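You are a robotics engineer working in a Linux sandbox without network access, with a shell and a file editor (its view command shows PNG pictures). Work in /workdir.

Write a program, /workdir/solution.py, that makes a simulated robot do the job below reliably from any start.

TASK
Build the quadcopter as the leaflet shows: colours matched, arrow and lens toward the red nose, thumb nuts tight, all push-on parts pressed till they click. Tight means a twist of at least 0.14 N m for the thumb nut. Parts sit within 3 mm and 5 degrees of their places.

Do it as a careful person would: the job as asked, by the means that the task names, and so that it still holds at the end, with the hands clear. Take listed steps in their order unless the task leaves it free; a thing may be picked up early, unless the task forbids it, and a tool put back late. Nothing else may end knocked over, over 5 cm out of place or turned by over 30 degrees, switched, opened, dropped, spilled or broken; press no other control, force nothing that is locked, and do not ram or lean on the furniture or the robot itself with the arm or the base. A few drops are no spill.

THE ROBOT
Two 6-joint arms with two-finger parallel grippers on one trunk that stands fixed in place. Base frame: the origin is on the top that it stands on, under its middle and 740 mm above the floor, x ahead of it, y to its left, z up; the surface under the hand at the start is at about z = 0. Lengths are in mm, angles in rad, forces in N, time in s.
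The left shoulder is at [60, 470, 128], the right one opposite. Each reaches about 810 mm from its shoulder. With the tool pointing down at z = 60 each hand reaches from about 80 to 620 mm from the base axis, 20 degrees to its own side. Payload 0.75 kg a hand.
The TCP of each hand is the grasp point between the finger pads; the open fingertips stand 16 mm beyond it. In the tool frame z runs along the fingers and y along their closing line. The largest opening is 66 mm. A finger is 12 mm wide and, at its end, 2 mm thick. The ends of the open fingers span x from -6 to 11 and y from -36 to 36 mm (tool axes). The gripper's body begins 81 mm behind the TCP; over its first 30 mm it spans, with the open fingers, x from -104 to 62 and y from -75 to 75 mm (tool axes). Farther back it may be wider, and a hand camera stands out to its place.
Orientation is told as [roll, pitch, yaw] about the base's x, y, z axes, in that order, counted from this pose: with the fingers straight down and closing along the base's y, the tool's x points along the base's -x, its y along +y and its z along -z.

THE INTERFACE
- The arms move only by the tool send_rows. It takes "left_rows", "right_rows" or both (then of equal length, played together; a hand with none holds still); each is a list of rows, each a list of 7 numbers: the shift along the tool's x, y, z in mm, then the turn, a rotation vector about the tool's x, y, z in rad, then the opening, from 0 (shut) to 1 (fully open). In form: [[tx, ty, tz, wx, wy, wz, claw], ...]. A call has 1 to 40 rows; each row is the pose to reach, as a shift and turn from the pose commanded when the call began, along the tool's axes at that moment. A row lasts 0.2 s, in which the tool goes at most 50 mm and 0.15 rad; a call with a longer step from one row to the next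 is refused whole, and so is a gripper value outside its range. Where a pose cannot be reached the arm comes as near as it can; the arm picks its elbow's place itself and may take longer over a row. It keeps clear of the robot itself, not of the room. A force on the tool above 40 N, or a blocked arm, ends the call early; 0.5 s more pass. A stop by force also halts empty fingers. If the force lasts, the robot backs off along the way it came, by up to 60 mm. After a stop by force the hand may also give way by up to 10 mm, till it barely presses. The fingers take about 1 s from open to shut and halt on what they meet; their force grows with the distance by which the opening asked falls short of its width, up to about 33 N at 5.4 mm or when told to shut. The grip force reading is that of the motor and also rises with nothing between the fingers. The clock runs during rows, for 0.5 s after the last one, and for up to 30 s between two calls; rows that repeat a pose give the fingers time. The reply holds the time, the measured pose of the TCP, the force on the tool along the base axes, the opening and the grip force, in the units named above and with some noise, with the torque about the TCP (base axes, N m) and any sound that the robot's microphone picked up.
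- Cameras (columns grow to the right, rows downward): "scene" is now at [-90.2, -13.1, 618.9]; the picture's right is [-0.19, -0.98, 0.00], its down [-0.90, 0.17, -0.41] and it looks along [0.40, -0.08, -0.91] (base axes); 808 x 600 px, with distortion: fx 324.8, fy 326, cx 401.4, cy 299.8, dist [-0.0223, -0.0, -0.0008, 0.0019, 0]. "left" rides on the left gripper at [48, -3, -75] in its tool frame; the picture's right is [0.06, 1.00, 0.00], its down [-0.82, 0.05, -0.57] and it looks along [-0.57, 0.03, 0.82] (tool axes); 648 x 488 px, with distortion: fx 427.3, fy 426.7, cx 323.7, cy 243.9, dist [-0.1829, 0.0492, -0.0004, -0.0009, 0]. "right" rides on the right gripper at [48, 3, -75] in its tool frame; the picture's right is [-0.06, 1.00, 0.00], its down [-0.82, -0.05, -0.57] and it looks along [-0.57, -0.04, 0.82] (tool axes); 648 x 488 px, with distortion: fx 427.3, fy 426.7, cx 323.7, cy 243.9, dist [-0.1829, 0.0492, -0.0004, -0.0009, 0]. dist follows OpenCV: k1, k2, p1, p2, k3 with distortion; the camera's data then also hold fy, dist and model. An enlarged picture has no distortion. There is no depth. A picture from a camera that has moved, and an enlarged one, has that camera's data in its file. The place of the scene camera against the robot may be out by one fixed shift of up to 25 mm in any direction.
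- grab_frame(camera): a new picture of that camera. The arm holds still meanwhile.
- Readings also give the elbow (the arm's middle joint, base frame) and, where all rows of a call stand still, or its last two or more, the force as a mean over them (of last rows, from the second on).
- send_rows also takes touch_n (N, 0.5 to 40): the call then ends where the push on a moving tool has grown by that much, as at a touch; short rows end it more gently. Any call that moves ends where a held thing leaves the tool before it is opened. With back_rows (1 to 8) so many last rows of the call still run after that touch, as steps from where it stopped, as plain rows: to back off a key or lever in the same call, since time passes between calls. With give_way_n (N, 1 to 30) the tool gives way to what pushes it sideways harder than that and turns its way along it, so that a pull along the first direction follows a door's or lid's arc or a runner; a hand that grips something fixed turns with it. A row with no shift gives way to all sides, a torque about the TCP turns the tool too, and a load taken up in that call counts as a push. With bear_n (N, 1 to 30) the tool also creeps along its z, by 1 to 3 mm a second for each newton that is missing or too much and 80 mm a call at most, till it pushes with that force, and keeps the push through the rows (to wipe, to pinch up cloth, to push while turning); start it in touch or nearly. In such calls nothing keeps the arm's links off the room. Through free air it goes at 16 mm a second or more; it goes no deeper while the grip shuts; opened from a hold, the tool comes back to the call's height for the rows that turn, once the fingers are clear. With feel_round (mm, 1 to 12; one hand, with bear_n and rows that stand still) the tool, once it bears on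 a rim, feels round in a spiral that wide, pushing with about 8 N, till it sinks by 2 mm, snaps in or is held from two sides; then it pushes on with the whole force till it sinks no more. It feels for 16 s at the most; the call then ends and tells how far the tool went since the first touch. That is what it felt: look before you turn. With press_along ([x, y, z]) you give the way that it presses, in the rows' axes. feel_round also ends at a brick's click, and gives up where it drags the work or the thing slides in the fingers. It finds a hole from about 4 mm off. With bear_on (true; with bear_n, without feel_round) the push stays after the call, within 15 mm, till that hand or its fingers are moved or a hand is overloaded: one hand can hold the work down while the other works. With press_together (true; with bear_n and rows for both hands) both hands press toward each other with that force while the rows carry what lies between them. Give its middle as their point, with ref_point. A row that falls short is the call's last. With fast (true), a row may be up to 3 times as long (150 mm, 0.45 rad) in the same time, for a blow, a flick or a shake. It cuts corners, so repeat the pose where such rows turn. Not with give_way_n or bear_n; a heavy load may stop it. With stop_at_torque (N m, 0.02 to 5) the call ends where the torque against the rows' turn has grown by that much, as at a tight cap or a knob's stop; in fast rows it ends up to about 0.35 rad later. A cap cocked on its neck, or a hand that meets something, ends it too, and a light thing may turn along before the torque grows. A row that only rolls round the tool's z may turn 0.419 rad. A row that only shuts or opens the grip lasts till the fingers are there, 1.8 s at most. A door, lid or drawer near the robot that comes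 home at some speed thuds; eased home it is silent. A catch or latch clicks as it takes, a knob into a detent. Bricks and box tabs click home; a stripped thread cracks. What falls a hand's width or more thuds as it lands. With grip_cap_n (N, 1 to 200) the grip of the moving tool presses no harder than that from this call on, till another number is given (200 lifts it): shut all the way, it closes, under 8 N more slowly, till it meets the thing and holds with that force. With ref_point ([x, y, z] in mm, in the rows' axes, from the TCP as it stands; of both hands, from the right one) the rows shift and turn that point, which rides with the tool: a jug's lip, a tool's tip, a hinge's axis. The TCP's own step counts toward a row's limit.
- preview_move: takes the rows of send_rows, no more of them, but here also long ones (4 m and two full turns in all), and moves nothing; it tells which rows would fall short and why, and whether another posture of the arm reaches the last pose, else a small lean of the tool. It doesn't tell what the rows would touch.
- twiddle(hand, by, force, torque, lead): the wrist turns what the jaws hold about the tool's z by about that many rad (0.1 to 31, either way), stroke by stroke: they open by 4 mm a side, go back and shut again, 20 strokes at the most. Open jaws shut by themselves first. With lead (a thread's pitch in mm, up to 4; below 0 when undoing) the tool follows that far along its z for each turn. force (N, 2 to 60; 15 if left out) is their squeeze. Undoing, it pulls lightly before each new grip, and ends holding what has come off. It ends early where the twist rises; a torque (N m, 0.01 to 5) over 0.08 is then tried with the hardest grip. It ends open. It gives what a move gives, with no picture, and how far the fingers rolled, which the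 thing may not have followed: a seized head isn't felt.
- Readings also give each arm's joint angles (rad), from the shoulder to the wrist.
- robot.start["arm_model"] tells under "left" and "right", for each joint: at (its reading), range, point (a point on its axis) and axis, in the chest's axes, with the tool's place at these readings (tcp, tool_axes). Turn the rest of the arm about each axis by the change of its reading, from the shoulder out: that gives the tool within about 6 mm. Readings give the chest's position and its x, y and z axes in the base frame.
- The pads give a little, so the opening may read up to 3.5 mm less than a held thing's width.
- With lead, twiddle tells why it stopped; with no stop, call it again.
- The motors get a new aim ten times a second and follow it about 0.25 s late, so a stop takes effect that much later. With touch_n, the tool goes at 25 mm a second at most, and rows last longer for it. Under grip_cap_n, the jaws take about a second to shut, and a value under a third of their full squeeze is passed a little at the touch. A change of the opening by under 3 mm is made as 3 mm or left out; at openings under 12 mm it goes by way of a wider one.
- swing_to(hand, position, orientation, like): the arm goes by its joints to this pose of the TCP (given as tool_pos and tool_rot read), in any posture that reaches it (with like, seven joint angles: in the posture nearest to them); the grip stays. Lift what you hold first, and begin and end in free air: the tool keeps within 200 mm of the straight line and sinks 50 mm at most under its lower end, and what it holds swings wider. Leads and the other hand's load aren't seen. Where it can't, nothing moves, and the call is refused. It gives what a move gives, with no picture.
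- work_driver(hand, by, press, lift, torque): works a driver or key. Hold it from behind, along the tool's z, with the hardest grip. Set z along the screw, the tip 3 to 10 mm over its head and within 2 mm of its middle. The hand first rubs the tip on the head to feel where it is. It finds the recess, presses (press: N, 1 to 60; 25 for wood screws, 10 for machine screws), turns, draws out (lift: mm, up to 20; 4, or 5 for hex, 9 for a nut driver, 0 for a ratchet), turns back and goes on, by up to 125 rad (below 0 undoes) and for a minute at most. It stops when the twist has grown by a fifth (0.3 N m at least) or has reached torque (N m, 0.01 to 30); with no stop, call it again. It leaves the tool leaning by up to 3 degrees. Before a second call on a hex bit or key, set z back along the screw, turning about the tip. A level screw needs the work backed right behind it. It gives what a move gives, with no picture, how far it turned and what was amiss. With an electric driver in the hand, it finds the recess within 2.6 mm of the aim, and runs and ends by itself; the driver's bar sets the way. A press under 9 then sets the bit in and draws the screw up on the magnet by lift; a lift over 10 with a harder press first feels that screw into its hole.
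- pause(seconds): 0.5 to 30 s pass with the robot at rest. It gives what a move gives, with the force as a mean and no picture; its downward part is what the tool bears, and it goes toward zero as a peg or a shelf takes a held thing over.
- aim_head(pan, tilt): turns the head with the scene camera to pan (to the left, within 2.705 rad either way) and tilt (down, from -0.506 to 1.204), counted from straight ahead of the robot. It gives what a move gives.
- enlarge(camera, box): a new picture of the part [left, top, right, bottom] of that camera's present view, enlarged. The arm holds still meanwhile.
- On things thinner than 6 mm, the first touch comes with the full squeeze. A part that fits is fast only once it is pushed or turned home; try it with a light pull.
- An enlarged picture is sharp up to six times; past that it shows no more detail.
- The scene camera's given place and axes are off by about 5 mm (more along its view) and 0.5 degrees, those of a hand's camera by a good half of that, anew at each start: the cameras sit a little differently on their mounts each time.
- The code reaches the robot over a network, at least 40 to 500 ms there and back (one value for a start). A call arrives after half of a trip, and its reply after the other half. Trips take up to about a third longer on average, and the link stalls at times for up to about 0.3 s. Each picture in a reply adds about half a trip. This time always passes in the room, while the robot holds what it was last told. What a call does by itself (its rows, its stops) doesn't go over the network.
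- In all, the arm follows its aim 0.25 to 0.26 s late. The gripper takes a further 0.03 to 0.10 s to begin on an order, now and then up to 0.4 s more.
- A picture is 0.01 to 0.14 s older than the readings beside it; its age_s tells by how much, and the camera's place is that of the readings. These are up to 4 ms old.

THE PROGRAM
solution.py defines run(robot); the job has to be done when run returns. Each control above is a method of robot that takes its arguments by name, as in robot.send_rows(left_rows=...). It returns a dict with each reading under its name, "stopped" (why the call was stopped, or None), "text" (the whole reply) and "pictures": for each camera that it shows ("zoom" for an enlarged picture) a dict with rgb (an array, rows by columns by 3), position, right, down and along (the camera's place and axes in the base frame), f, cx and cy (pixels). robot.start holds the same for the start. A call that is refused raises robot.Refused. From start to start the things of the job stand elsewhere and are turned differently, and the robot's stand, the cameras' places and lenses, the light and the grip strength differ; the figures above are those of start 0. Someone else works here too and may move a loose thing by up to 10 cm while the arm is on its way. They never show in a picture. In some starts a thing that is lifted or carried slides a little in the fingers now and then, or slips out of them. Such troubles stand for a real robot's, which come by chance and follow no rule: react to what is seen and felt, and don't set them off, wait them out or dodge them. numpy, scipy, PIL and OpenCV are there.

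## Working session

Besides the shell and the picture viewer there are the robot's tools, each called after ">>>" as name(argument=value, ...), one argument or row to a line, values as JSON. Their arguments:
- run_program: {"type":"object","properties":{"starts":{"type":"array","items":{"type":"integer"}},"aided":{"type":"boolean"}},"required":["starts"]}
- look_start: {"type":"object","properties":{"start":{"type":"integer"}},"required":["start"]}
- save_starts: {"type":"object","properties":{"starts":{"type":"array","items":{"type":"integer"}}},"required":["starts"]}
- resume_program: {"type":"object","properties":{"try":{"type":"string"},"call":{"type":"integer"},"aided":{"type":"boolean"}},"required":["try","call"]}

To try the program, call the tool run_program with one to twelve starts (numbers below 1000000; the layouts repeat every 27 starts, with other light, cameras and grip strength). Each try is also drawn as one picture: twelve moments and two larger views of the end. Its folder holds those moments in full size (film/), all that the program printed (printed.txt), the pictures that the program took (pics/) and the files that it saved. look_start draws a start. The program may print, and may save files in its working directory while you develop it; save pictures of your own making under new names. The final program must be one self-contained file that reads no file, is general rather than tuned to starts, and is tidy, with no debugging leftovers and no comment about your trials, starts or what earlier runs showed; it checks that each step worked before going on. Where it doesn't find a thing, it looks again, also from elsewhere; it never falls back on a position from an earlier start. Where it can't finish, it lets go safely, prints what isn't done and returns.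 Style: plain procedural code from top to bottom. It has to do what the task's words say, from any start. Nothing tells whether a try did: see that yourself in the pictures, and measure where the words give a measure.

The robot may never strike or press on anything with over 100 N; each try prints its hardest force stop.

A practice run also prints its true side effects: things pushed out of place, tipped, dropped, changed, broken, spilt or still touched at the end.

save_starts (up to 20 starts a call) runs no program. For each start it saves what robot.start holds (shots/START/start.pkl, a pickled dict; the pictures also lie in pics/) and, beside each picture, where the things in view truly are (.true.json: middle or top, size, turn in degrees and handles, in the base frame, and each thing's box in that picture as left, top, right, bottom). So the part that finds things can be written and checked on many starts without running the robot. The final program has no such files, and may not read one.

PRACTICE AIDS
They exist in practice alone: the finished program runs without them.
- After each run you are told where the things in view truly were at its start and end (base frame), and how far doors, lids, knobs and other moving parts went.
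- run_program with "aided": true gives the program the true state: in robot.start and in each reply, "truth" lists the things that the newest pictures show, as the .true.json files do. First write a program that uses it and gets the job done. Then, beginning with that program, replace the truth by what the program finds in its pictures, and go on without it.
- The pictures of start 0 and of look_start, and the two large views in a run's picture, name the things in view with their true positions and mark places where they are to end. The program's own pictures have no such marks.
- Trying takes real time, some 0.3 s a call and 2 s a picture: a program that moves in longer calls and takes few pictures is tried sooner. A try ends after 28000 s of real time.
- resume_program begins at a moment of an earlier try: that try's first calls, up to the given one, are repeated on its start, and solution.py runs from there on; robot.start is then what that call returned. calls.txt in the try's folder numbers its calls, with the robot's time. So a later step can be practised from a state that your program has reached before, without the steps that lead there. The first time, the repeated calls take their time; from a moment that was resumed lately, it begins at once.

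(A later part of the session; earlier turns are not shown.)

```bash
cd /workdir/dev; sed -n 1,520p src.py
```

```text
"""Builds the quadcopter of the leaflet with two arms, guided by the hand cameras.

Poses are 4 x 4 matrices, lengths are in mm. Every part is modelled as a few convex solids whose
outlines are fitted to the pictures; the same fits teach how far the arms lie off their readings.
"""
from functools import cache
from itertools import product

import cv2
import numpy as np
from scipy.ndimage import gaussian_filter1d
from scipy.spatial import ConvexHull
from scipy.spatial.transform import Rotation

PI = np.pi
UP = np.array([0.0, 0.0, 1.0])
HANDS = ("left", "right")
inv = np.linalg.inv
norm = np.linalg.norm


# ---------------------------------------------------------------- poses

def shift(x, y=0.0, z=0.0):
    pose = np.eye(4)
    pose[:3, 3] = x if np.ndim(x) else (x, y, z)
    return pose


def turn(x, y=0.0, z=0.0):
    pose = np.eye(4)
    pose[:3, :3] = cv2.Rodrigues(np.array(x if np.ndim(x) else (x, y, z), float))[0]
    return pose


def turn_of(pose):
    return Rotation.from_matrix(pose[:3, :3]).as_rotvec()


def apply(pose, points):
    return np.asarray(points, float) @ pose[:3, :3].T + pose[:3, 3]


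def nudged(pose, step):
    """The pose shifted by step[:3] and turned about its own origin by step[3:], in base axes."""
    out = turn(step[3:]) @ pose
    out[:3, 3] = pose[:3, 3] + step[:3]
    return out


def gap(pose, goal):
    """The step that nudges pose into goal."""
    return np.r_[goal[:3, 3] - pose[:3, 3], turn_of(goal @ inv(pose))]


def yaw_of(pose):
    return np.arctan2(pose[1, 0] - pose[0, 1], pose[0, 0] + pose[1, 1])


def wrapped(angle, period=2 * PI):
    return (angle + period / 2) % period - period / 2


def unit(vectors):
    return vectors / np.maximum(norm(vectors, axis=-1, keepdims=True), 1e-9)


def level(vector):
    return unit(vector * (1, 1, 0))


# ---------------------------------------------------------------- shapes

def solid(points, colour):
    """A convex solid: its corners, face planes and edges (two ends and two face normals each)."""
    points = np.array(points, float)
    hull = ConvexHull(points)
    planes, face = np.unique(np.round(hull.equations, 4) + 0.0, axis=0, return_inverse=True)
    edges = [np.r_[points[tri[k - 1]], points[tri[k - 2]], hull.equations[i, :3], hull.equations[j, :3]]
             for i, tri in enumerate(hull.simplices) for k, j in enumerate(hull.neighbors[i])
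             if j > i and face[i] != face[j]]
    middle = (points.min(0) + points.max(0)) / 2
    return dict(points=points, planes=planes, edges=np.array(edges), colour=colour,
                middle=middle, radius=norm(points - middle, axis=1).max())


def depth_in(solids, points):
    """How deep the deepest of the points lies in the solids; negative: about how far outside."""
    return max(-(points @ s["planes"][:, :3].T + s["planes"][:, 3]).max(1).min() for s in solids)


def block(x0, x1, y0, y1, z0, z1, bevel=0.0):
    low, high = np.array([x0, y0, z0], float), np.array([x1, y1, z1], float)
    signs = np.array([(i, j, k) for i in (-1, 1) for j in (-1, 1) for k in (-1, 1)])
    return np.vstack([(low + high) / 2 + signs * ((high - low) / 2 - bevel * (1 - axis)) for axis in np.eye(3)])


def lathe(profile, x=0.0, y=0.0, sides=20):
    angles = np.arange(sides) * 2 * PI / sides
    return np.array([(x + r * np.cos(a), y + r * np.sin(a), z) for r, z in profile for a in angles])


def drum(r, z0, z1, x=0.0, y=0.0, bevel=0.0):
    return lathe([(r - bevel, z0), (r, z0 + bevel), (r, z1 - bevel), (r - bevel, z1)], x, y)


def slab(corners, z0, z1):
    return np.array([(x, s * y, z) for x, y in corners for s in (-1, 1) for z in (z0, z1)])


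# ---------------------------------------------------------------- colours

MAT_RGB = np.array([126.0, 150.0, 123.0])
# hue and its tolerance (degrees), range of saturation, range of brightness
HUES = dict(orange=(-33, 20, 0.11, 1, 25, 300), red=(-2, 15, 0.15, 1, 25, 300), yellow=(-70, 22, 0.11, 1, 40, 300),
            purple=(64, 30, 0.07, 1, 20, 300), blue=(122, 25, 0.10, 1, 20, 300), green=(-146, 25, 0.15, 1, 20, 300),
            mat=(-130, 32, 0.045, 0.16, 45, 300), black=(0, 999, -1, 0.12, -50, 78), grey=(0, 75, -1, 0.12, 60, 300),
            white=(0, 999, -1, 0.07, 150, 300))
DARK = ["black", "finger"]
# bright metal mirrors the mat but where it faces up, so its looks change on a part that lies on its side
ON_ITS_SIDE = dict(steel="top", side="top", top="steel", boss="steel", hole="vague")


def ramp(value, width):
    return np.clip(0.5 + value / width, 0, 1)


def likeness(rgb, colour, paling=0.0):
    """How well (0 to 1) white-balanced pixels match a named colour, which may have paled by a share."""
    hue, tolerance, sat_low, sat_high, dim, bright = HUES[colour]
    total = rgb.sum(-1)
    u, v = (rgb[..., 0] - rgb[..., 1]) / (total + 30), (rgb[..., 2] - rgb[..., 1]) / (total + 30)
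    sat = np.hypot(u, v)
    like = ramp(tolerance - np.abs(wrapped(np.degrees(np.arctan2(v, u)) - hue, 360)), 12)
    if colour == "grey":
        like = ramp(u + v + 0.06, 0.05)
    return (like * ramp(sat - sat_low * (1 - paling), 0.04) * ramp(sat_high - sat, 0.04)
            * ramp(total / 3 - dim, 24) * ramp(bright - total / 3, 24))


def white_balance(rgb):
    """Gains that bring the mat in a picture to its usual colour."""
    pixels = rgb[::4, ::4].reshape(-1, 3)
    red, green, blue = pixels.T
    mat = pixels[(green > 60) & (green > 1.03 * red) & (green < 1.45 * red) & (green > 1.07 * blue) & (green < 1.6 * blue)]
    return (MAT_RGB / np.median(mat, 0) if len(mat) > 200 else np.ones(3)).astype(np.float32)


# ---------------------------------------------------------------- seeing

def picture(raw):
    """A camera picture with its lens data."""
    rgb = raw["rgb"].astype(np.float32)
    return dict(rgb=rgb, f=raw["f"], fy=raw.get("fy", raw["f"]), cx=raw["cx"], cy=raw["cy"],
                dist=np.array(raw.get("dist", np.zeros(5)), float), gain=white_balance(rgb))


def to_pixels(pic, rays):
    """Pixel positions of rays given as (x / z, y / z) in the camera's frame."""
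    x, y = rays[..., 0], rays[..., 1]
    k1, k2, p1, p2, _ = pic["dist"]
    r2 = x * x + y * y
    radial = 1 + r2 * (k1 + r2 * k2)
    return np.stack([pic["cx"] + pic["f"] * (x * radial + 2 * p1 * x * y + p2 * (r2 + 2 * x * x)),
                     pic["cy"] + pic["fy"] * (y * radial + 2 * p2 * x * y + p1 * (r2 + 2 * y * y))], -1)


def to_rays(pic, pixels):
    lens = np.array([[pic["f"], 0, pic["cx"]], [0, pic["fy"], pic["cy"]], [0, 0, 1]])
    return cv2.undistortPoints(np.array(pixels, float).reshape(-1, 1, 2), lens, pic["dist"]).reshape(-1, 2)


def in_frame(pic, pixels, margin):
    rows, cols = pic["rgb"].shape[:2]
    return ((pixels > margin) & (pixels < (cols - 1 - margin, rows - 1 - margin))).all(-1)


def first_hits(things, rays):
    """Depth and running number of the first solid on each ray, and how squarely it is met.

    The things are pairs of solids and their pose in the camera's frame.
    """
    depth, which, facing = np.full(len(rays), np.inf), np.full(len(rays), -1), np.ones(len(rays))
    rays, number = np.c_[rays, np.ones(len(rays))], 0
    square = (rays * rays).sum(1)
    for solids, pose in things:
        eye, ways = inv(pose)[:3, 3], rays @ pose[:3, :3]
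        for s in solids:
            to_middle = s["middle"] - eye
            near = np.flatnonzero(to_middle @ to_middle - (ways @ to_middle) ** 2 / square < s["radius"] ** 2)
            if len(near):
                slope = ways[near] @ s["planes"][:, :3].T
                t = -(s["planes"][:, :3] @ eye + s["planes"][:, 3]) / np.where(slope == 0, 1e-12, slope)
                entries, leave = np.where(slope < 0, t, 0), np.where(slope < 0, np.inf, t).min(1)
                enter = entries.max(1)
                hit = (enter < leave) & (enter < depth[near])
                depth[near[hit]], which[near[hit]] = enter[hit], number
                facing[near[hit]] = -slope[hit, entries[hit].argmax(1)]
            number += 1
    return depth, which, facing / np.sqrt(square)


def outline(pic, solids, pose, others=(), step=5.0):
    """Visible points on the solids' outlines, about step pixels apart; poses are in the camera's frame."""
    eye = inv(pose)[:3, 3]
    edges = np.vstack([s["edges"] for s in solids])
    owner = np.repeat(np.arange(len(solids)), [len(s["edges"]) for s in solids])
    sight = edges[:, :3] - eye
    rim = ((sight * edges[:, 6:9]).sum(1) > 0) != ((sight * edges[:, 9:]).sum(1) > 0)
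    a, b = apply(pose, edges[:, :3]), apply(pose, edges[:, 3:6])
    rim &= (a[:, 2] > 8) & (b[:, 2] > 8)
    edges, owner, a, b = edges[rim], owner[rim], a[rim], b[rim]
    along = b[:, :2] / b[:, 2:] - a[:, :2] / a[:, 2:]
    length = np.minimum(norm(along, axis=1) * pic["f"], 1500)
    ends = np.cumsum(length)
    marks = np.arange(step / 2, length.sum(), step)
    i = np.searchsorted(ends, marks)
    points = edges[i, 3:6] + (edges[i, :3] - edges[i, 3:6]) * ((ends[i] - marks) / length[i])[:, None]
    seen = apply(pose, points)
    rays, owner = seen[:, :2] / seen[:, 2:], owner[i]
    normals = unit(along[i, ::-1] * (1, -1))
    centres = apply(pose, [s["points"].mean(0) for s in solids])[owner]
    outward = (normals * (seen[:, 2:] * rays - centres[:, :2] + rays * (centres[:, 2:] - seen[:, 2:]))).sum(1)
    normals *= np.sign(outward)[:, None]
    keep = in_frame(pic, to_pixels(pic, rays), 4) & (norm(rays, axis=1) < 1.3)
    points, rays, normals, owner, depth = points[keep], rays[keep], normals[keep], owner[keep], seen[keep, 2]
    things = [(solids, pose), *others]
    colours = np.array([s["colour"] for group, _ in things for s in group] + ["mat"])
    hit_depth, hit, facing = (column.reshape(3, -1) for column in
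                              first_hits(things, np.vstack([rays + normals * d / pic["f"] for d in (-0.7, 2.0, -3.5)])))
    inner, outer = colours[hit[:2]]
    keep = (hit[0] == owner) & (inner != outer) & (hit_depth[1] > depth * (1 - 8 / pic["f"]) - 1)
    keep &= (inner != "vague") & (inner != "side") & (outer != "vague") & ~(np.isin(inner, DARK) & np.isin(outer, DARK))
    return dict(points=points[keep], rays=rays[keep], normals=normals[keep], inner=inner[keep], outer=outer[keep],
                mirroring=ramp(0.33 - facing[2, keep], 0.2))


def edge_candidates(pic, rim, reach):
    """Up to four likely edges across each outline point: their offsets in pixels and their merits."""
    offsets = np.arange(-reach - 4, reach + 5)
    line = rim["rays"][:, None] + rim["normals"][:, None] * offsets[:, None] / pic["f"]
    sideways = rim["normals"][:, None, ::-1] * (1, -1) / pic["f"]
    profile = 0
    for k in (-1.2, 0, 1.2):
        pixels = to_pixels(pic, line + k * sideways).astype(np.float32)
        profile = profile + cv2.remap(pic["rgb"], pixels, None, cv2.INTER_CUBIC, borderMode=cv2.BORDER_REPLICATE) / 3
    slope = norm(gaussian_filter1d(profile, 0.9, axis=1, order=1), axis=2)
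    inner, outer = np.ones((2, *slope.shape))
    for colour in set(rim["inner"]) & set(HUES):
        rows = rim["inner"] == colour
        like = likeness(profile[rows] * pic["gain"], colour, 0.5 * rim["mirroring"][rows, None])
        inner[rows] = np.maximum(0.08 + 0.92 * like, 0.8 * rim["mirroring"][rows, None])
        outer[rows] = 1 - 0.92 * like
    for colour in set(rim["outer"]) & set(HUES):
        rows = rim["outer"] == colour
        like = likeness(profile[rows] * pic["gain"], colour)
        outer[rows] *= 0.4 + 0.6 * like
        inner[rows] *= 1 - 0.6 * like * (rim["inner"][rows, None] != "steel")
    before, here, after = slope[:, 3:-5], slope[:, 4:-4], slope[:, 5:-3]
    merit = ((here >= before) & (here > after)) * here ** 2 / (here ** 2 + 6.0 ** 2)
    merit = merit * np.maximum(inner[:, 1:-7], inner[:, 2:-6]) * np.maximum(outer[:, 7:-1], outer[:, 6:-2])
    merit *= np.sqrt(here / np.maximum(cv2.dilate(here, np.ones((1, 9))), 1e-6))
    place = offsets[4:-4] + np.clip((after - before) / (2 * (2 * here - before - after) + 1e-6), -0.5, 0.5)
    best = np.argsort(-merit, axis=1)[:, :4]
    return np.take_along_axis(place, best, 1), np.take_along_axis(merit, best, 1)


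def edge_slopes(view, pose, points, normals, focal):
    """The outline points' rays, their pixels per mm, and how a nudge of the pose moves them across their edges."""
    seen = apply(view @ pose, points)
    rays, scale = seen[:, :2] / seen[:, 2:], focal / seen[:, 2]
    pull = (np.c_[normals, -(normals * rays).sum(1)] * scale[:, None]) @ view[:3, :3]
    return rays, scale, np.c_[pull, np.cross(points @ pose[:3, :3].T, pull)]


def fit(pics, camera, solids, pose, spread, others=(), reaches=(14, 6, 3), axes=None, prior=None):
    """Moves pose till the solids' outlines lie on the pictures' edges.

    spread tells how far (mm, rad, along axes) the pose may be from prior. Returns the pose, the share of
    the outline that was found, the number of outline points and the information matrix of the pictures.
    """
    prior = pose if prior is None else prior
    basis = np.kron(np.eye(2), np.eye(3) if axes is None else axes[:3, :3])
    stiffness = basis @ np.diag(1 / np.square(spread)) @ basis.T
    view = inv(camera)
    others = [(group, view @ place) for group, place in others]
    for reach in reaches:
        columns = []
        for pic in pics:
            rim = outline(pic, solids, view @ pose, others, 7.0 if reach > 6 else 4.0)
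            if len(rim["rays"]):
                columns.append((rim["points"], rim["rays"], rim["normals"], np.full(len(rim["rays"]), pic["f"]),
                                np.isin(rim["inner"], list(HUES)), *edge_candidates(pic, rim, reach)))
        if sum(len(c[0]) for c in columns) < 8:
            return pose, 0.0, 0, np.zeros((6, 6))
        points, rays, normals, focal, coloured, places, merits = (np.concatenate(c) for c in zip(*columns))
        for width in np.geomspace(reach * 0.7, max(reach * 0.2, 0.8), 5):
            now, scale, slopes = edge_slopes(view, pose, points, normals, focal)
            misses = places - (((now - rays) * normals).sum(1) * focal)[:, None]
            weights = merits / (1 + misses ** 2 / (width ** 2 + (0.12 * scale[:, None]) ** 2)) ** 2
            best = weights.argmax(1)[:, None]
            miss, found = np.take_along_axis(misses, best, 1)[:, 0], np.take_along_axis(weights, best, 1)[:, 0]
            weight = found / (0.16 + (0.08 * scale) ** 2 + 0.1 * width ** 2) * min(1, 60 / len(points))
            information = slopes.T * weight @ slopes
            pose = nudged(pose, np.linalg.solve(information + stiffness,
                                                slopes.T * weight @ miss + stiffness @ gap(pose, prior)))
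    return pose, float(np.average(np.minimum(found * 2, 1), weights=0.2 + coloured)), len(found), information


# ---------------------------------------------------------------- the arms

SHOULDER = dict(left=np.array([60.0, 470.0, 128.0]), right=np.array([60.0, -470.0, 128.0]))
UPPER_ARM, FOREARM, WRIST_TO_TCP = np.array([59.55, 0.0, 300.0]), 300.0, 200.0
FINGERS_DOWN = np.diag([-1.0, 1.0, -1.0, 1.0])
JOINT_AXES = np.array([UP, (0, 1, 0), (0, 1, 0), UP, (0, 1, 0), UP])
JOINT_LOW = np.array([-3.05, -1.81, 0.04, -3.05, -1.83, -3.05])
JOINT_HIGH = np.array([3.05, 1.22, 3.10, 3.05, 2.19, 3.05])


def links(hand, joints):
    """The frames after each of the six joints, and then the tool's."""
    offsets = (SHOULDER[hand], (0, 0, 0), UPPER_ARM, FOREARM * UP, (0, 0, 0), (0, 0, 0))
    frames = [np.eye(4)]
    for offset, axis, angle in zip(offsets, JOINT_AXES, joints):
        frames.append(frames[-1] @ shift(offset) @ turn(axis * angle))
    return frames[1:] + [frames[-1] @ shift(0, 0, WRIST_TO_TCP)]


def jacobian(hand, joints):
    frames = links(hand, joints)
    axes = np.array([frame[:3, :3] @ axis for frame, axis in zip(frames, JOINT_AXES)])
    return np.c_[np.cross(axes, [frames[6][:3, 3] - frame[:3, 3] for frame in frames[:6]]), axes].T


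def joints_for(hand, tool):
    """The joint angles (elbow up) that put the tool there; the arm stretched out if it is too far."""
    x, y, z = tool[:3, 3] - WRIST_TO_TCP * tool[:3, 2] - SHOULDER[hand]
    upper, span = norm(UPPER_ARM), norm((x, y, z))
    bend = np.arccos(np.clip((span ** 2 - upper ** 2 - FOREARM ** 2) / (2 * upper * FOREARM), -1, 1))
    lean = np.arctan2(np.hypot(x, y), z) - np.arctan2(FOREARM * np.sin(bend), upper + FOREARM * np.cos(bend))
    waist, crank = np.arctan2(y, x), np.arctan2(UPPER_ARM[0], UPPER_ARM[2])
    w = (turn(0, 0, waist) @ turn(0, lean + bend, 0)).T @ tool
    return np.array([waist, lean - crank, bend + crank, np.arctan2(w[1, 2], w[0, 2]),
                     np.arccos(np.clip(w[2, 2], -1, 1)), np.arctan2(w[2, 1], -w[2, 0])])


def lever(offset):
    """Carries a small shift and turn over to a point at this offset."""
    matrix = np.eye(6)
    matrix[:3, 3:] = np.cross(offset, np.eye(3))
    return matrix


def weight_levers(hand, joints):
    """The levers (in 100 mm) by which the hand's weight turns each joint."""
    return -(lever(-120 * links(hand, joints)[6][:3, 2]) @ jacobian(hand, joints))[2] / 100


# ---------------------------------------------------------------- the parts

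STUD_CIRCLE, MOTOR_REACH, DECK_TOP = 48.0, 62.0, 21.0
CORNERS = [turn(0, 0, PI / 4 + k * PI / 2) for k in range(4)]
TRAYS = dict(controller=0.0, canopy=0.0, battery=-50.0, camera=47.0, antenna=-85.0)
CORNER_COLOURS = ("purple", "orange", "purple", "orange")
FINGER = [(9.25, -0.06, 15.75), (9.25, 1.49, 15.75), (-0.78, -0.06, 15.75), (-0.78, 1.49, 15.75),
          (19.5, 5.7, -40.8), (19.5, 29.7, -40.8), (-28.7, 7.75, -60.8), (-28.7, 60, -60.8)]


def lobe(x0, x1, r, z0, z1):
    angles = np.arange(4) * PI / 6
    return slab([(x0, r), *zip(x1 + r * np.cos(angles), r * np.sin(angles))], z0, z1)


def rounded(x0, x1, y, corner, z0, z1):
    return slab([(x + side * corner * a, y - corner * b) for x, side in ((x0, 1), (x1, -1))
                 for a, b in ((0, 1), (0.3, 0.3), (1, 0))], z0, z1)


def fingers(opening, colour="finger"):
    return [solid([(x, side * (opening / 2 + y), z) for x, y, z in FINGER], colour) for side in (-1, 1)]


def body_shape(_):
    shape = [(slab([(29.8, 14), (14, 29.8), (-29.8, 14), (-14, 29.8)], 2.75, 8), "black"),
             (slab([(30.5, 12.8), (61.9, 12.8), (81.7, 0.01)], 3.5, 7.4), "red"), (drum(15, 0, 2.75), "vague")]
    for corner, colour in zip(CORNERS, CORNER_COLOURS):
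        shape += [(apply(corner, points), name) for points, name in (
            (lobe(20, STUD_CIRCLE, 14, 3, 7.6), "black"),
            (block(33, 55, 9.4, 12.45, 8, 12, 0.6), colour), (block(33, 55, -12.45, -9.4, 8, 12, 0.6), colour),
            (lathe([(2.5, 8), (2.5, 27.8), (1.7, 28.8)], STUD_CIRCLE), "steel"))]
    return shape


def arm_shape(colour):
    x = MOTOR_REACH
    return [(block(-10, x, -9.05, 9.05, 0, 9.05, 0.5), colour), (drum(14.2, 0, 9.05, x, 0, 0.5), colour),
            (drum(5, -8, 0, x, 0, 0.5), colour), (drum(11, 9.05, 13.1, x), "vague"),
            (drum(12.95, 13.1, 28.2, x, 0, 1.05), "black"), (lathe([(2.5, 28.2), (2.5, 34.5), (1.5, 36.2)], x), "steel"),
            (drum(3.08, 9.05, 9.07), "hole"), (block(20, x - 11, -2.6, 2.6, 9.05, 10.2), "vague")]


def deck_shape(_):
    shape = []
    for z0, z1, colour in ((3.6, 3.85, "grey"), (0, 3.6, "side")):
        shape += [(rounded(-74, 60, 22, 6, z0, z1), colour), (block(-22, 22, -28, 28, z0, z1), colour),
                  (lobe(50, 85, 10, z0, z1) * (-1, 1, 1), colour)]
        shape += [(apply(corner, lobe(20, STUD_CIRCLE, 10, z0, z1)), colour) for corner in CORNERS]
    shape += [(apply(corner, drum(3.12, 3.85, 4, STUD_CIRCLE)), "hole") for corner in CORNERS]
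    for kind, length, width, top in (("controller", 17.9, 17.9, 8), ("camera", 12.9, 12.9, 8), ("battery", 22.9, 17.9, 14)):
        for k, (out, half) in enumerate([(length, width - 2.5), (width, length)] * 2):
            wall = shift(TRAYS[kind]) @ turn(0, 0, k * PI / 2)
            shape += [(apply(wall, block(out - 1.5, out, -half, half, 3.85, top - 0.05)), "side"),
                      (apply(wall, block(out - 1.5, out, -half, half, top - 0.05, top)), "top")]
    return shape + [(lathe([(2.5, 3.85), (2.5, 10.6), (1.3, 12.4)], TRAYS["antenna"]), "yellow")]


def nut_shape(_):
    return [(drum(7, 0.04, 2.98), "side"), (drum(9.75, 3, 13), "steel"), (drum(9.63, 13, 13.02), "top"),
            (drum(2.9, 13.02, 13.04), "hole"), (drum(9.63, 2.98, 3), "top"), (drum(6.8, 0.02, 0.04), "boss"),
            (drum(2.9, 0, 0.02), "hole")]


def controller_shape(_):
    return [(block(-15, 15, -15, 15, 0, 8.8, 1), "black"), (block(-15, 15, -15, 15, 8.8, 13.2, 0.5), "green"),
            (slab([(12, 0.01), (2, 8.1)], 13.2, 13.3), "white"), (slab([(-8, 3), (2, 3)], 13.2, 13.3), "white")]


def canopy_shape(_):
    return [(np.vstack([rounded(-half, half, half, 3, z0, z1)
                        for half, z0, z1 in ((21, 0, 15.5), (17.6, 21, 21), (10.25, 24.2, 24.2))]), "yellow")]


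def battery_shape(_):
    return [(block(-20, 20, -15, 15, 0, 26, 2), "blue")]


def camera_shape(_):
    lens = lathe([(6.4, 10), (6.4, 17.7), (4.8, 19.2)])
    return [(block(-10, 10, -10, 10, 0, 22, 1.2), "red"), (apply(shift(0, 0, 14) @ turn(0, PI / 2, 0), lens), "black")]


def antenna_shape(_):
    return [(drum(7.93, 0, 8.9, bevel=0.5), "black"), (drum(7.93, 8.9, 15.9, bevel=1.2), "black"),
            (drum(2.1, 15.9, 36.3), "black"), (drum(6.83, 36.3, 46, bevel=1.1), "black")]


def propeller_shape(colour):
    twist = turn(0.36 if colour == "orange" else -0.36, 0, 0)
    blade = apply(shift(0, 0, 5.6) @ twist, slab([(6, 1.85), (14, 6.45), (27, 7.9), (41, 6.25), (50, 2.5)], -0.5, 0.5))
    hub = lathe([(7.45, 0), (7.45, 10.85), (6.9, 14.3), (4.75, 16.9), (0.5, 17.75)])
    return [(hub, colour), (blade, colour), (blade * (-1, -1, 1), colour)]


SHAPES = dict(body=body_shape, arm=arm_shape, deck=deck_shape, nut=nut_shape, controller=controller_shape,
              canopy=canopy_shape, battery=battery_shape, camera=camera_shape, antenna=antenna_shape,
              propeller=propeller_shape)
# kind, the colour that it is looked for by, how many there are
KIT = [("body", "red", 1), ("arm", "orange", 2), ("arm", "purple", 2), ("deck", "grey", 1), ("nut", "top", 4),
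       ("controller", "green", 1), ("canopy", "yellow", 1), ("battery", "blue", 1), ("camera", "red", 1),
       ("antenna", "black", 1), ("propeller", "orange", 2), ("propeller", "purple", 2)]
# the turn about its z after which a part looks the same, where that is not a full one
SYMMETRY = dict(nut=0, antenna=0, canopy=PI / 2, battery=PI, propeller=PI)
# the directions in a part's frame that may point down as it rests on the table: as laid out, and after a fall
LAID_OUT = dict(arm=[(-0.1, 0, -1)], antenna=[(0, 0, -1), (1, 0, 0.035)])
TIPPED = dict(arm=[(-0.07, 1, 0.07), (-0.07, -1, 0.07)], nut=[(1, 0, 0), (0, 0, 1)], propeller=[(0, 1, 0.08)],
              camera=[(-1, 0, 0), (0, 1, 0), (0, -1, 0), (0, 0, 1), (0.65, 0, -0.76)])


def resting(solids, down):
    """The pose of a part that lies on the table with this direction down and its middle over the origin."""
    x, y, z = unit(np.array(down, float))
    tilt = turn(np.arccos(-z) * unit(np.array([-y, x + 1e-6, 0])))
    points = apply(tilt, np.vstack([s["points"] for s in solids]))
    return shift(-(points.min(0) + points.max(0)) * (0.5, 0.5, 0) - UP * points[:, 2].min()) @ tilt


def name_of(part):
    return (part["colour"] + " ") * (part["kind"] in ("arm", "propeller")) + part["kind"]


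def middle_of(part):
    return apply(part["pose"], part["middle"])


def top_of(part):
    return max(s["points"][:, 2].max() for s in part["solids"])


def bulk(solids):
    points = np.vstack([s["points"] for s in solids])
    middle = (points.min(0) + points.max(0)) / 2
    return dict(solids=solids, middle=middle, radius=norm(points - middle, axis=1).max())


def new_part(kind, colour):
    solids = [solid(points, name) for points, name in SHAPES[kind](colour)]
    rests = [resting(solids, down) for down in LAID_OUT.get(kind, [-UP])]
    return dict(kind=kind, colour=colour, rests=rests, rest=rests[-1], place="table", pose=None, merit=0.0, failed=[],
                last=np.array([250.0, 0, 0]), sought=False, **bulk(solids))


# ---------------------------------------------------------------- searching a picture

def silhouette(things, lens, size):
    """Paints solids, the highest last; gives the running number of the solid at each pixel, or -1."""
    canvas = np.full(size, -1, np.int16)
    for number, (points, _) in sorted(enumerate(things), key=lambda thing: thing[1][1]):
        cv2.fillConvexPoly(canvas, cv2.convexHull(np.round(lens(points) * 16).astype(np.int32)), number, cv2.LINE_8, 4)
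    return canvas


def hidden_pixels(pic, things):
    """Where in the picture the things, given in the camera's frame, block the view."""
    mask = np.zeros(pic["rgb"].shape[:2], np.float32)
    rows, cols = np.mgrid[0:mask.shape[0]:4, 0:mask.shape[1]:4]
    hit = first_hits(things, to_rays(pic, np.c_[cols.ravel(), rows.ravel()]))[1] >= 0
    mask[::4, ::4] = hit.reshape(rows.shape)
    return cv2.dilate(mask, np.ones((11, 11)))
```

```bash
cd /workdir/dev; sed -n 520,1050p src.py
```

```text
def colour_maps(rgb, colours):
    """For each colour, how well the pixels agree with it, from -1 to 1."""
    mat = likeness(rgb, "mat")
    plain = dict(hole=likeness(rgb, "black"), vague=0.5 + 0 * mat, side=0.7 - 0.4 * mat, steel=0.7 - 0.4 * mat)
    return {c: 2 * (likeness(rgb, c) if c in HUES else plain.get(c, 1 - mat)).astype(np.float32) - 1 for c in colours}


def scan(shot, part, poses, reach):
    """Tries the poses, each shifted by up to reach mm; gives (score, pose) pairs, the best first."""
    pic, camera = shot["pics"][0], shot["camera"]
    centres = np.array([apply(pose, part["middle"]) for pose in poses])
    centre = centres.mean(0)
    along = unit(centre - camera[:3, 3])
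    right = unit(np.cross(camera[:3, 1], along))
    view = shift(camera[:3, 3])
    view[:3, :3] = np.c_[right, np.cross(along, right), along]
    distance = norm(centre - camera[:3, 3])
    grain = max(part["radius"] / 22, 0.7 * distance / pic["f"])
    half = int((1.15 * part["radius"] + norm(centres - centre, axis=1).max()) / grain) + 4
    slack = int(reach / grain) + 1
    rows, cols = np.mgrid[-half - slack:half + slack + 1, -half - slack:half + slack + 1] * grain
    rays = np.dstack([cols, rows, distance + 0 * rows]) @ (camera[:3, :3].T @ view[:3, :3]).T
    rays = np.clip(rays[..., :2] / np.maximum(rays[..., 2:], 1), -1.3, 1.3)
    pixels = to_pixels(pic, rays).astype(np.float32)
    rgb = cv2.remap(pic["rgb"], pixels, None, cv2.INTER_LINEAR) * pic["gain"]
    known = 1 - cv2.remap(shot["hidden"], pixels, None, cv2.INTER_LINEAR, borderValue=1)
    colours = [s["colour"] for s in part["solids"]]
    maps = {c: m * known for c, m in colour_maps(rgb, {*colours, *ON_ITS_SIDE.values(), "mat"}).items()}
    to_view, results = inv(view), []

    def lens(points):
        seen = apply(to_view, points)
        return seen[:, :2] / seen[:, 2:] * distance / grain + half

    for pose in poses:
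        placed = [apply(pose, s["points"]) for s in part["solids"]]
        canvas = silhouette([(p, p[:, 2].max()) for p in placed], lens, (2 * half + 1,) * 2)
        inside = (canvas >= 0).astype(np.float32)
        names = [ON_ITS_SIDE.get(c, c) for c in colours] if abs(pose[2, 2]) < 0.5 else colours
        masks = {c: np.isin(canvas, [i for i, name in enumerate(names) if name == c]).astype(np.float32) for c in set(names)}
        masks["mat"] = cv2.dilate(inside, np.ones((7, 7))) - inside
        weights = {c: np.sqrt(m.sum()) * (c != "vague") for c, m in masks.items()}
        score = sum(cv2.matchTemplate(maps[c], masks[c], cv2.TM_CCORR) / weight
                    for c, weight in weights.items() if weight) / sum(weights.values())
        row, col = np.unravel_index(score.argmax(), score.shape)
        ray = view[:3, :3] @ ((col - slack) * grain, (row - slack) * grain, distance)
        moved = camera[:3, 3] + ray * (centre[2] - camera[2, 3]) / ray[2] - centre
        results.append((float(score.max()), shift(moved) @ pose))
    return sorted(results, key=lambda result: -result[0])


def all_turns(part, spot, rest):
    """The part resting over the spot, turned every way that looks different."""
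    period = SYMMETRY.get(part["kind"], 2 * PI) if rest[2, 2] ** 2 > 0.8 else 2 * PI
    return [shift(spot[0], spot[1]) @ turn(0, 0, yaw) @ rest for yaw in np.arange(0, period + 0.01, PI / 12)[:-1 if period else 1]]


def blobs(shot, colour):
    """Patches of a colour that lie on the mat: their places on the table and their areas."""
    pic, camera = shot["pics"][0], shot["camera"]
    small = cv2.resize(pic["rgb"], None, fx=0.5, fy=0.5, interpolation=cv2.INTER_AREA) * pic["gain"]
    free = shot["hidden"][::2, ::2] == 0
    if "mat" not in shot:
        shot["mat"] = (likeness(small, "mat") > 0.5) & free
    mask = ((colour_maps(small, [colour])[colour] > 0) & free).astype(np.uint8)
    count, labels, stats, middles = cv2.connectedComponentsWithStats(cv2.morphologyEx(mask, cv2.MORPH_CLOSE, np.ones((3, 3))))
    found = []
    for k in np.flatnonzero(stats[1:, 4] > 5) + 1:
        ray = np.r_[to_rays(pic, middles[k] * 2 + 0.5)[0], 1]
        way = camera[:3, :3] @ ray
        depth = (12 - camera[2, 3]) / min(way[2], -0.01)
        spot, area = camera[:3, 3] + way * depth, stats[k, 4] * (2 * depth / pic["f"]) ** 2
        if -60 < spot[0] < 760 and abs(spot[1]) < 760 and 50 < area < 15000:
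            blob = (labels == k).astype(np.uint8)
            around = (cv2.dilate(blob, np.ones((3, 3)), iterations=int(4 * pic["f"] / depth) + 1) > blob) & free
            if shot["mat"][around].sum() > 0.25 * around.sum():
                found.append((spot, area))
    return found


# the area in mm2 that a part shows of the colour it is looked for by
AREAS = dict(body=(300, 1800), arm=(250, 3000), deck=(1500, 15000), nut=(50, 700), controller=(200, 1600),
             canopy=(500, 4000), battery=(400, 3500), camera=(150, 1400), antenna=(80, 1200), propeller=(200, 2200))


def sightings(shot, part):
    """Everything in the picture that looks like the part: (score, pose) pairs, the best first."""
    low, high = AREAS[part["kind"]]
    found = []
    for spot, area in blobs(shot, part["colour"]):
        if low < area < high:
            anchor = apply(part["rest"], (52, 0, 0)) * (1, 1, 0) if part["kind"] == "body" else np.zeros(3)
            poses = [pose for rest in part["rests"] if rest[2, 2] > -0.5 for pose in all_turns(part, spot, shift(-anchor) @ rest)]
            found.append(scan(shot, part, poses, 0.5 * part["radius"] + 4)[0])
    found.sort(key=lambda result: -result[0])
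    return [(score, pose) for k, (score, pose) in enumerate(found)
            if all(norm(apply(pose, part["middle"]) - apply(other, part["middle"])) > 15 for _, other in found[:k])]


# ---------------------------------------------------------------- the map

# An arm's error terms, with their usual values and spreads: six joint offsets, the sag of four joints,
# the fingers' place on the wrist, the stand's place, and a remainder that holds near one posture only.
ERROR_USUAL = np.r_[0, 0.003, 0, 0, 0, 0, 0, 0.001, 0.02, 0, -0.6, 0, -0.4, 0, 0, 0, 0, 1.3, 0, 0, np.zeros(6)]
ERROR_SPREAD = np.r_[0.012, 0.008, 0.006, 0.035, 0.028, 0.02, 0.001, 0.001, 0.04, 0.005,
                     0.4, 0.3, 1.2, 0.003, 0.003, 5, 2.5, 1.2, 0.003, 0.007, [0.6] * 3, [0.003] * 3]
TERMS = dict(left=np.arange(26), right=np.arange(26, 52))


def tool_reading(w, hand):
    pose = shift(w["reply"][hand + "_tool_pos"])
    pose[:3, :3] = Rotation.from_euler("xyz", w["reply"][hand + "_tool_rot"]).as_matrix()
    return pose @ FINGERS_DOWN


def joint_reading(w, hand):
    return joints_for(hand, tool_reading(w, hand))


def fading(w, hand, joints):
    return np.exp(-norm((joints - w["looked"][hand]) * (1, 1, 1, 1, 1, 0.3)) / 0.7)


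def true_tool(w, hand, joints=None):
    """Where the tool truly is when the joints read so."""
    joints = joint_reading(w, hand) if joints is None else joints
    terms = w["error"][TERMS[hand]]
    sag = np.r_[0, terms[6:10] * weight_levers(hand, joints)[1:5], 0]
    tool = links(hand, joints + terms[:6] + sag)[6] @ nudged(np.eye(4), np.r_[terms[10:15], 0])
    stand = lever(tool[:3, 3] - SHOULDER[hand])[:, :5]
    return nudged(tool, stand @ terms[15:20] + fading(w, hand, joints) * terms[20:])


def error_slopes(hand, joints):
    """How the true tool pose changes with each error term."""
    slopes, tool = jacobian(hand, joints), links(hand, joints)[6]
    return np.c_[slopes, (slopes * weight_levers(hand, joints))[:, 1:5], np.kron(np.eye(2), tool[:3, :3])[:, :5],
                 lever(tool[:3, 3] - SHOULDER[hand])[:, :5], np.eye(6)]


def reading_for(w, hand, tool):
    """What the arm reads when the tool is truly there."""
    reading = tool
    for _ in range(4):
        joints = joints_for(hand, reading)
        reading = tool @ inv(true_tool(w, hand, joints)) @ links(hand, joints)[6]
    return reading


def doubt(w, part, spread):
    """Loosens the map's hold on a part by this spread (mm, rad)."""
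    w["cov"][part["slot"], part["slot"]] += np.square(spread)


def put_on_map(w, part, pose, spread=(50, 50, 0.15, 0.003, 0.003, 0.5)):
    """Enters a part as resting on the table about there."""
    part["rest"] = max(part["rests"], key=lambda rest: rest[2, :3] @ pose[2, :3])
    middle = apply(pose, part["middle"])
    flat = turn(0, 0, yaw_of(pose @ inv(part["rest"]))) @ part["rest"]
    part["pose"] = shift((middle - apply(flat, part["middle"])) * (1, 1, 0)) @ flat
    w["cov"][part["slot"]] = w["cov"][:, part["slot"]] = 0
    doubt(w, part, spread)


def lying(w, *but):
    """The parts known to lie on the table, the drone among them."""
    return [part for part in w["parts"] if part["pose"] is not None and not any(part is other for other in but)]


def surprise(w, shot, part, seen):
    """A sighting's departure from the map, the slopes of that departure, and its covariance."""
    slopes = np.zeros((6, len(w["cov"])))
    slopes[:, part["slot"]] = np.eye(6)
    slopes[:, TERMS[shot["hand"]]] = (-lever(part["pose"][:3, 3] - shot["tool"][:3, 3])
                                      @ error_slopes(shot["hand"], shot["joints"]))
    return gap(part["pose"], seen), slopes, slopes @ w["cov"] @ slopes.T


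def learn(w, shot, part, seen, information):
    """Folds a sighting into the map and the arm's error terms, unless it fits neither."""
    sight = apply(seen, part["middle"]) - shot["camera"][:3, 3]
    noise = np.diag(np.square([0.1] * 3 + [0.002 + 0.1 / part["radius"]] * 3))
    noise[:3, :3] += np.outer(sight, sight) * (0.002 + 0.1 / part["radius"]) ** 2
    miss, slopes, cov = surprise(w, shot, part, seen)
    weight = np.linalg.solve(np.eye(6) + information @ (noise + cov), information)
    if miss @ weight @ miss > 60:
        return False
    gain = w["cov"] @ slopes.T @ weight / max(1, miss @ weight @ miss / 15)
    step = gain @ miss
    w["cov"] = w["cov"] - gain @ slopes @ w["cov"]
    w["cov"] = (w["cov"] + w["cov"].T) / 2
    w["error"] += step[:len(w["error"])]
    for other in lying(w):
        other["pose"] = nudged(other["pose"], step[other["slot"]])
    shot["tool"] = true_tool(w, shot["hand"], shot["joints"])
    shot["camera"] = shot["tool"] @ w["mount"][shot["hand"]]
    return True


# ---------------------------------------------------------------- looking

def camera_pose(raw):
    pose = shift(raw["position"])
    pose[:3, :3] = Rotation.from_matrix(np.array([raw["right"], raw["down"], raw["along"]]).T).as_matrix()
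    return pose


def find_mount(w, hand, raw):
    """The camera's true place on the tool, from the fingers in its picture; None if they aren't made out."""
    given = inv(camera_pose(raw)) @ tool_reading(w, hand)
    tool, quality, _, _ = fit([picture(raw)], np.eye(4), fingers(w["reply"][hand + "_opening"], "black"), given,
                              [3, 3, 3, 0.004, 0.004, 0.004], reaches=(40, 25, 14, 6, 3))
    return inv(tool), quality


def take_shot(w, hand, zoom_on=None, span=45.0):
    """A picture by the hand's camera and, if a point is given, an enlarged one of the span around it."""
    joints = joint_reading(w, hand)
    fade, remainder = fading(w, hand, joints), TERMS[hand][20:]
    w["error"][remainder] *= fade
    w["cov"][remainder] *= fade
    w["cov"][:, remainder] *= fade
    w["cov"][remainder, remainder] += (1.02 - fade ** 2) * ERROR_SPREAD[20:] ** 2
    w["looked"][hand] = joints
    tool = true_tool(w, hand)
    pic = picture(w["robot"].grab_frame(camera=hand)["pictures"][hand])
    jaws = fingers(w["reply"][hand + "_opening"])
    shot = dict(hand=hand, joints=joints, tool=tool, camera=tool @ w["mount"][hand], pics=[pic], jaws=jaws)
    back, held = inv(w["mount"][hand]), w["held"][hand]
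    shot["hidden"] = hidden_pixels(pic, [(jaws, back)] + ([(held["solids"], back @ held["grip"])] if held else []))
    if zoom_on is not None:
        seen = apply(inv(shot["camera"]), zoom_on)
        size = np.array(pic["rgb"].shape[1::-1])
        half = size * min(0.5, span * pic["f"] / seen[2] / size[1])
        middle = np.clip(to_pixels(pic, seen[:2] / seen[2]), half, size - half)
        box = [int(edge) for edge in (*(middle - half), *(middle + half))]
        shot["pics"].append(dict(picture(w["robot"].enlarge(camera=hand, box=box)["pictures"]["zoom"]), gain=pic["gain"]))
    return shot


def in_the_way(w, shot, part, pose):
    """The things that may hide the part at this pose or stand behind it, as (solids, pose) pairs."""
    things = [(shot["jaws"], shot["tool"])]
    held = w["held"][shot["hand"]]
    if held is not None and held is not part:
        things.append((held["solids"], shot["tool"] @ held["grip"]))
    return things + [(other["solids"], other["pose"]) for other in lying(w, part)
                     if norm(other["pose"][:2, 3] - pose[:2, 3]) < other["radius"] + part["radius"] + 40]


def in_view(shot, point, margin=15):
    seen = apply(inv(shot["camera"]), point)
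    if seen[2] < 20 or norm(seen[:2]) > 1.2 * seen[2]:
        return False
    col, row = to_pixels(shot["pics"][0], seen[:2] / seen[2])
    return in_frame(shot["pics"][0], np.array([col, row]), margin) and not shot["hidden"][int(row), int(col)]


def refine(w, shot, part, pose, spread=(8, 8, 5, 0.04, 0.04, 0.12)):
    """Fits a part's outline, starting from this pose; gives the pose, the fit's quality and its information."""
    others = in_the_way(w, shot, part, pose)
    courses = [(10, 5, 3)] + [(30, 20, 14, 8, 5, 3)] * (part is w["body"])
    found, quality, count, information = max((fit(shot["pics"][:1], shot["camera"], part["solids"], pose, spread, others, reaches)
                                              for reaches in courses), key=lambda result: result[1])
    if len(shot["pics"]) > 1:
        found, quality, count, information = fit(shot["pics"], shot["camera"], part["solids"], found, spread, others,
                                                 (6, 4), prior=pose)
    return found, quality * min(1, count / 20), information


def observe(w, shot, part, reach=0.0, least=None):
    """Checks that a part lies where the map has it, give or take reach mm, and improves the map by it."""
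    pose = part["pose"]
    if reach:
        score, pose = scan(shot, part, [pose], reach)[0]
        if score < 0.25:
            return False
    spread = np.hypot(3 * np.sqrt(np.diag(surprise(w, shot, part, pose)[2])), [2 + reach / 3] * 3 + [0.02] * 3)
    pose, quality, information = refine(w, shot, part, pose, spread)
    say('  observe', name_of(part), quality, deg(gap(part["pose"], pose)))  #D
    return quality > (least or (0.22 if part is w["body"] else 0.35)) and learn(w, shot, part, pose, information)


def best_match(w, shot, part, poses, reach, favoured=None):
    """Of these poses, each shifted by up to reach mm, the one that looks most like the part: merit, pose, information.

    A match that is turned like the favoured pose wins a close call.
    """
    results, matches = scan(shot, part, poses, reach), []
    for k, (score, pose) in enumerate(results):
        if len(matches) < 4 and score > 0.8 * results[0][0] and all(norm(gap(pose, other)[3:]) > 0.5 for _, other in results[:k]):
            closer = [nudged(pose, np.r_[0, 0, 0, 0, 0, yaw]) for yaw in (-0.13, -0.065, 0, 0.065, 0.13)]
            score, pose = scan(shot, part, closer, 0.15 * part["radius"] + 2)[0]
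            pose, quality, information = refine(w, shot, part, pose)
            as_expected = favoured is not None and turned_alike(part, pose, favoured)
            matches.append((score * quality * (1.2 if as_expected else 1), pose, information))
    say('  match', name_of(part), [(round(m[0], 2), int(np.degrees(yaw_of(m[1])))) for m in matches])  #D
    return max(matches, key=lambda match: match[0], default=(0.0, None, None))


def alike(part, other):
    return (part["kind"], part["colour"]) == (other["kind"], other["colour"])


def nearest_look(part, pose, near):
    """Of the poses in which the part looks as it does in this one, that nearest to the other."""
    period = SYMMETRY.get(part["kind"], 2 * PI)
    twist = yaw_of(inv(pose) @ near)
    return pose @ turn(0, 0, twist - wrapped(twist, period) if period else twist)


def turned_alike(part, pose, other):
    return norm(gap(nearest_look(part, pose, other), other)[3:]) < 0.3


def part_of_another(part, pose, others):
    """Whether what looks like this part is rather a piece of a larger one."""
    return any(other["radius"] > part["radius"]
               and depth_in(other["solids"], apply(inv(other["pose"]) @ pose, [part["middle"]])) > -6 for other in others)


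def blot_out(shot, part):
    """Hides a part that is accounted for, so that its neighbours stand out by themselves."""
    for s in part["solids"]:
        seen = apply(inv(shot["camera"]) @ part["pose"], s["points"])
        pixels = to_pixels(shot["pics"][0], np.clip(seen[:, :2] / np.maximum(seen[:, 2:], 1), -1.3, 1.3))
        hull = cv2.convexHull(pixels.round().astype(np.int32))
        cv2.fillConvexPoly(shot["hidden"], hull, 1)
        cv2.polylines(shot["hidden"], [hull], True, 1, 3)


def likely_sightings(shot, part):
    """The sightings of a part that its outline bears out: (merit, pose in the camera, information), the best first."""
    found = []
    for score, pose in sightings(shot, part):
        if score > 0.3:
            pose, quality, _, information = fit(shot["pics"][:1], shot["camera"], part["solids"], pose,
                                                [15, 15, 15, 0.08, 0.08, 0.2], [(shot["jaws"], shot["tool"])], (10, 5, 3))
            if score * quality > (0.33 if part["kind"] == "nut" else 0.24):
                found.append((score * quality, inv(shot["camera"]) @ pose, information))
    return sorted(found, key=lambda sighting: -sighting[0])


def take_stock(w, shot):
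    """Enters all that a picture shows of the loose parts into the map, the largest first."""
    loose = sorted((part for part in w["parts"] if part["place"] == "table" and not part.get("built")),
                   key=lambda part: -part["radius"])
    matched = []
    if w["body"].get("built"):
        blot_out(shot, w["body"])
    for sample in [part for k, part in enumerate(loose) if not any(alike(part, other) for other in loose[:k])]:
        for merit, seen, information in likely_sightings(shot, sample):
            pose = shot["camera"] @ seen
            twins = [part for part in loose if alike(part, sample) and not any(part is other for other in matched)]
            if not twins or part_of_another(sample, pose, lying(w)):
                continue
            part = min(twins, key=lambda twin: np.inf if twin["pose"] is None else norm(twin["pose"][:2, 3] - pose[:2, 3]))
            if part["pose"] is None or not learn(w, shot, part, nearest_look(part, pose, part["pose"]), information):
                if part["pose"] is None or norm(middle_of(part) - apply(pose, part["middle"])) > 18:
                    part = min(twins, key=lambda twin: twin["merit"])
                if merit < part["merit"]:
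                    continue
                put_on_map(w, part, pose)
                learn(w, shot, part, pose, information)
            part["merit"] = max(part["merit"], merit)
            matched.append(part)
            blot_out(shot, part)
    for part in lying(w):
        if part_of_another(part, part["pose"], matched) and not part.get("built"):
            part.update(pose=None, merit=0.0)


def new_world(robot):
    """All that is known at the start."""
    parts = [new_part(kind, colour) for kind, colour, count in KIT for _ in range(count)]
    for k, part in enumerate(parts):
        part["slot"] = 52 + 6 * k + np.arange(6)
    w = dict(robot=robot, reply=robot.start, parts=parts, body=parts[0], error=np.tile(ERROR_USUAL, 2),
             cov=np.diag(np.r_[ERROR_SPREAD, ERROR_SPREAD, np.zeros(6 * len(parts))] ** 2))
    w["body"]["bare"] = w["body"]["solids"]
    w["aim"] = {hand: tool_reading(w, hand) for hand in HANDS}
    w["looked"] = {hand: joint_reading(w, hand) for hand in HANDS}
    w["mount"] = {hand: find_mount(w, hand, robot.start["pictures"][hand])[0] for hand in HANDS}
    w["lens"] = {hand: picture(robot.start["pictures"][hand]) for hand in HANDS}
    w["claw"], w["held"] = dict.fromkeys(HANDS, 1.0), dict.fromkeys(HANDS)
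    w.update(surveyed=False, site=None, snaps=0)
    w["free"] = np.zeros(LEAFLET_GRID.shape[:2], np.uint8)
    return w


# ---------------------------------------------------------------- moving

FULL_OPENING, TRAVEL_HEIGHT = 66.0, 150.0
JOINT_STIFFNESS = np.array([43.0, 265.0, 227.0, 10.4, 37.0, 10.4])
TIP = np.array([3.5, 0.0, 16.0])


class Setback(Exception):
    """A step did not go as it should."""


def play(hand, joints):
    """By how much each joint trails its command: the middle and half the width of its friction band."""
    load = weight_levers(hand, joints)[1]
    return np.array([0, 10 - 5 * load, 2, 0, -5, 0]) / 1000, np.array([1.6, 4 + 1.65 * abs(load), 6, 3, 3.5, 1.6]) / 1000


def trailing(hand, joints, aims):
    """What the joints will read after these commands."""
    for aim in aims:
        wanted = joints_for(hand, aim)
        middle, half = play(hand, wanted)
        joints = np.clip(joints, wanted - middle - half, wanted - middle + half)
    return joints


def take_reply(w, hand, reply, reset):
    """Keeps a reply; reset tells that the robot has set its command to where the hand is."""
    w["reply"] = reply
    w["snaps"] += "snap" in reply["text"]
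    if reset:
        joints = joint_reading(w, hand)
        w["aim"][hand] = links(hand, joints + play(hand, joints)[0])[6]
    return reply


def send(w, hand, aims, opening=None, free=True, **options):
    """Sends the commanded poses as rows and tells whether they all ran; free: nothing should be in the way."""
    if opening is not None:
        w["claw"][hand] = float(np.clip(opening / FULL_OPENING, 0, 1))
    expected, back = trailing(hand, joint_reading(w, hand), aims), inv(w["aim"][hand])
    rows = [[*(back @ aim)[:3, 3].tolist(), *turn_of(back @ aim).tolist(), w["claw"][hand]] for aim in aims]
    reply = w["robot"].send_rows(**{hand + "_rows": rows}, **options)
    cut = bool(reply["stopped"]) or "out of reach" in reply["text"]
    w["aim"][hand] = aims[-1]
    take_reply(w, hand, reply, cut)
    if free and not cut:
        off = joint_reading(w, hand) - expected
        trust = 0.9 if norm(gap(inv(back), aims[-1])[:3]) > 20 else 0.5 / max(1, norm(jacobian(hand, expected)[:3] @ off) / 2.5)
        w["aim"][hand] = links(hand, joints_for(hand, aims[-1]) + trust * off)[6]
    dbg_reply(w, hand, reply, expected)  #D
    if w["held"][hand] and w["claw"][hand] == 0 and ("left the tool" in reply["text"] or reply[hand + "_opening"] < 3):
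        raise Setback(f"the {name_of(w['held'][hand])} slipped out of the fingers")
    return not cut


def set_jaws(w, hand, opening, **options):
    return send(w, hand, [w["aim"][hand]] * 2, opening, free=False, **options)


def leg(hand, start, end, straight):
    """Poses after start up to end, a row's step apart: along a straight line, or else joint by joint."""
    first, last, step = joints_for(hand, start), joints_for(hand, end), gap(start, end)
    for count in range(1, 200):
        poses = [nudged(start, step * t) if straight else links(hand, first + (last - first) * t)[6]
                 for t in np.linspace(0, 1, count + 1)]
        steps = np.array([gap(a, b) for a, b in zip(poses, poses[1:])])
        if norm(steps[:, :3], axis=1).max() < 42 and norm(steps[:, 3:], axis=1).max() < 0.13:
            break
    return poses[1:]


def follow(w, hand, aims, opening=None):
    for first in range(0, len(aims), 20):
        batch = aims[first:first + 20]
        if not send(w, hand, batch + batch[-1:], opening):
            raise Setback(f"the {hand} arm's move was cut short")


def attainable(hand, tool, near, margin=0.06):
    """The pose with its joints held within their ranges, coming from a pose near it."""
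    beside = joints_for(hand, near)
    return links(hand, np.clip(beside + wrapped(joints_for(hand, tool) - beside), JOINT_LOW + margin, JOINT_HIGH - margin))[6]


def aim_to_reach(w, hand, goal, joints):
    """The command that brings the joints from these readings to the tool's goal."""
    wanted = joints_for(hand, attainable(hand, reading_for(w, hand, goal), links(hand, joints)[6], 0.03))
    middle, half = play(hand, wanted)
    return links(hand, wanted + middle + half * np.clip((wanted - joints) / 0.002, -1, 1))[6]


def move_to(w, hand, goal, opening=None):
    """A short straight move to a true pose of the tool."""
    follow(w, hand, leg(hand, w["aim"][hand], aim_to_reach(w, hand, goal, joint_reading(w, hand)), True), opening)


def shifts_to(w, hand, point, places, twist=(0, 0, 0)):
    """Commands that turn the tool by twist and take its point through the places, friction allowed for."""
    wanted, joints, aims = joints_for(hand, nudged(w["aim"][hand], np.r_[0, 0, 0, twist])), joint_reading(w, hand), []
    for place in places:
        tool, (middle, half) = true_tool(w, hand, joints), play(hand, wanted)
        slopes = lever(tool[:3, :3] @ point) @ jacobian(hand, joints)
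        to_joints, way, step, tries = inv(slopes)[:, :3], place - apply(tool, point), np.zeros(3), []
        for _ in range(150):
            lag = wanted + to_joints @ step - middle - joints
            left = way - slopes[:3] @ (lag - np.clip(lag, -half, half))
            tries.append((norm(left), step))
            step = step + 0.3 * left
        step = min(tries, key=lambda tried: tried[0])[1]
        wanted = wanted + to_joints @ step / max(1, norm(step) / 40, np.abs(to_joints @ step).max() / 0.15)
        aims.append(links(hand, wanted)[6])
        joints = trailing(hand, joints, aims[-1:])
    return aims


def step_to(w, hand, point, place, free=True, twist=(0, 0, 0)):
    """One small step of the tool's point toward a place; gives what is left of the way."""
    if not send(w, hand, shifts_to(w, hand, point, [place], twist) * 2, free=free):
        raise Setback(f"the {hand} hand met something")
    return place - apply(true_tool(w, hand), point)


def steer(w, hand, point, goal, tolerance, stride=4.0):
    """Brings the tool to the goal in strides, and then its point sideways to within the tolerance."""
    start, place = apply(true_tool(w, hand), point), apply(goal, point)
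    count, held_up = int(np.ceil(norm(place - start) / stride + 0.01)), 0
    for k in range(1, count + 8):
        twist = gap(true_tool(w, hand), goal)[3:]
        twist *= min(1, 0.06 / max(norm(twist), 1e-6)) * (norm(twist) > 0.007 and k <= count + 2)
        share = np.minimum(k / count * np.array([1.5, 1.5, 1]), 1)
        miss = step_to(w, hand, point, start + (place - start) * share, twist=twist)
        note('   miss', miss)  #D
        held_up = held_up + 1 if miss[2] < -2.2 and w["reply"][hand + "_wrist_force"][2] > 4 else 0
        if held_up > 2 or miss[2] < -7 and held_up or miss[2] < -12:
            raise Setback(f"the {hand} hand is held up")
        if k >= count and norm(miss * (1, 1, 0.4)) < tolerance * (1 + 0.1 * (k - count)):
            break
    return miss
```

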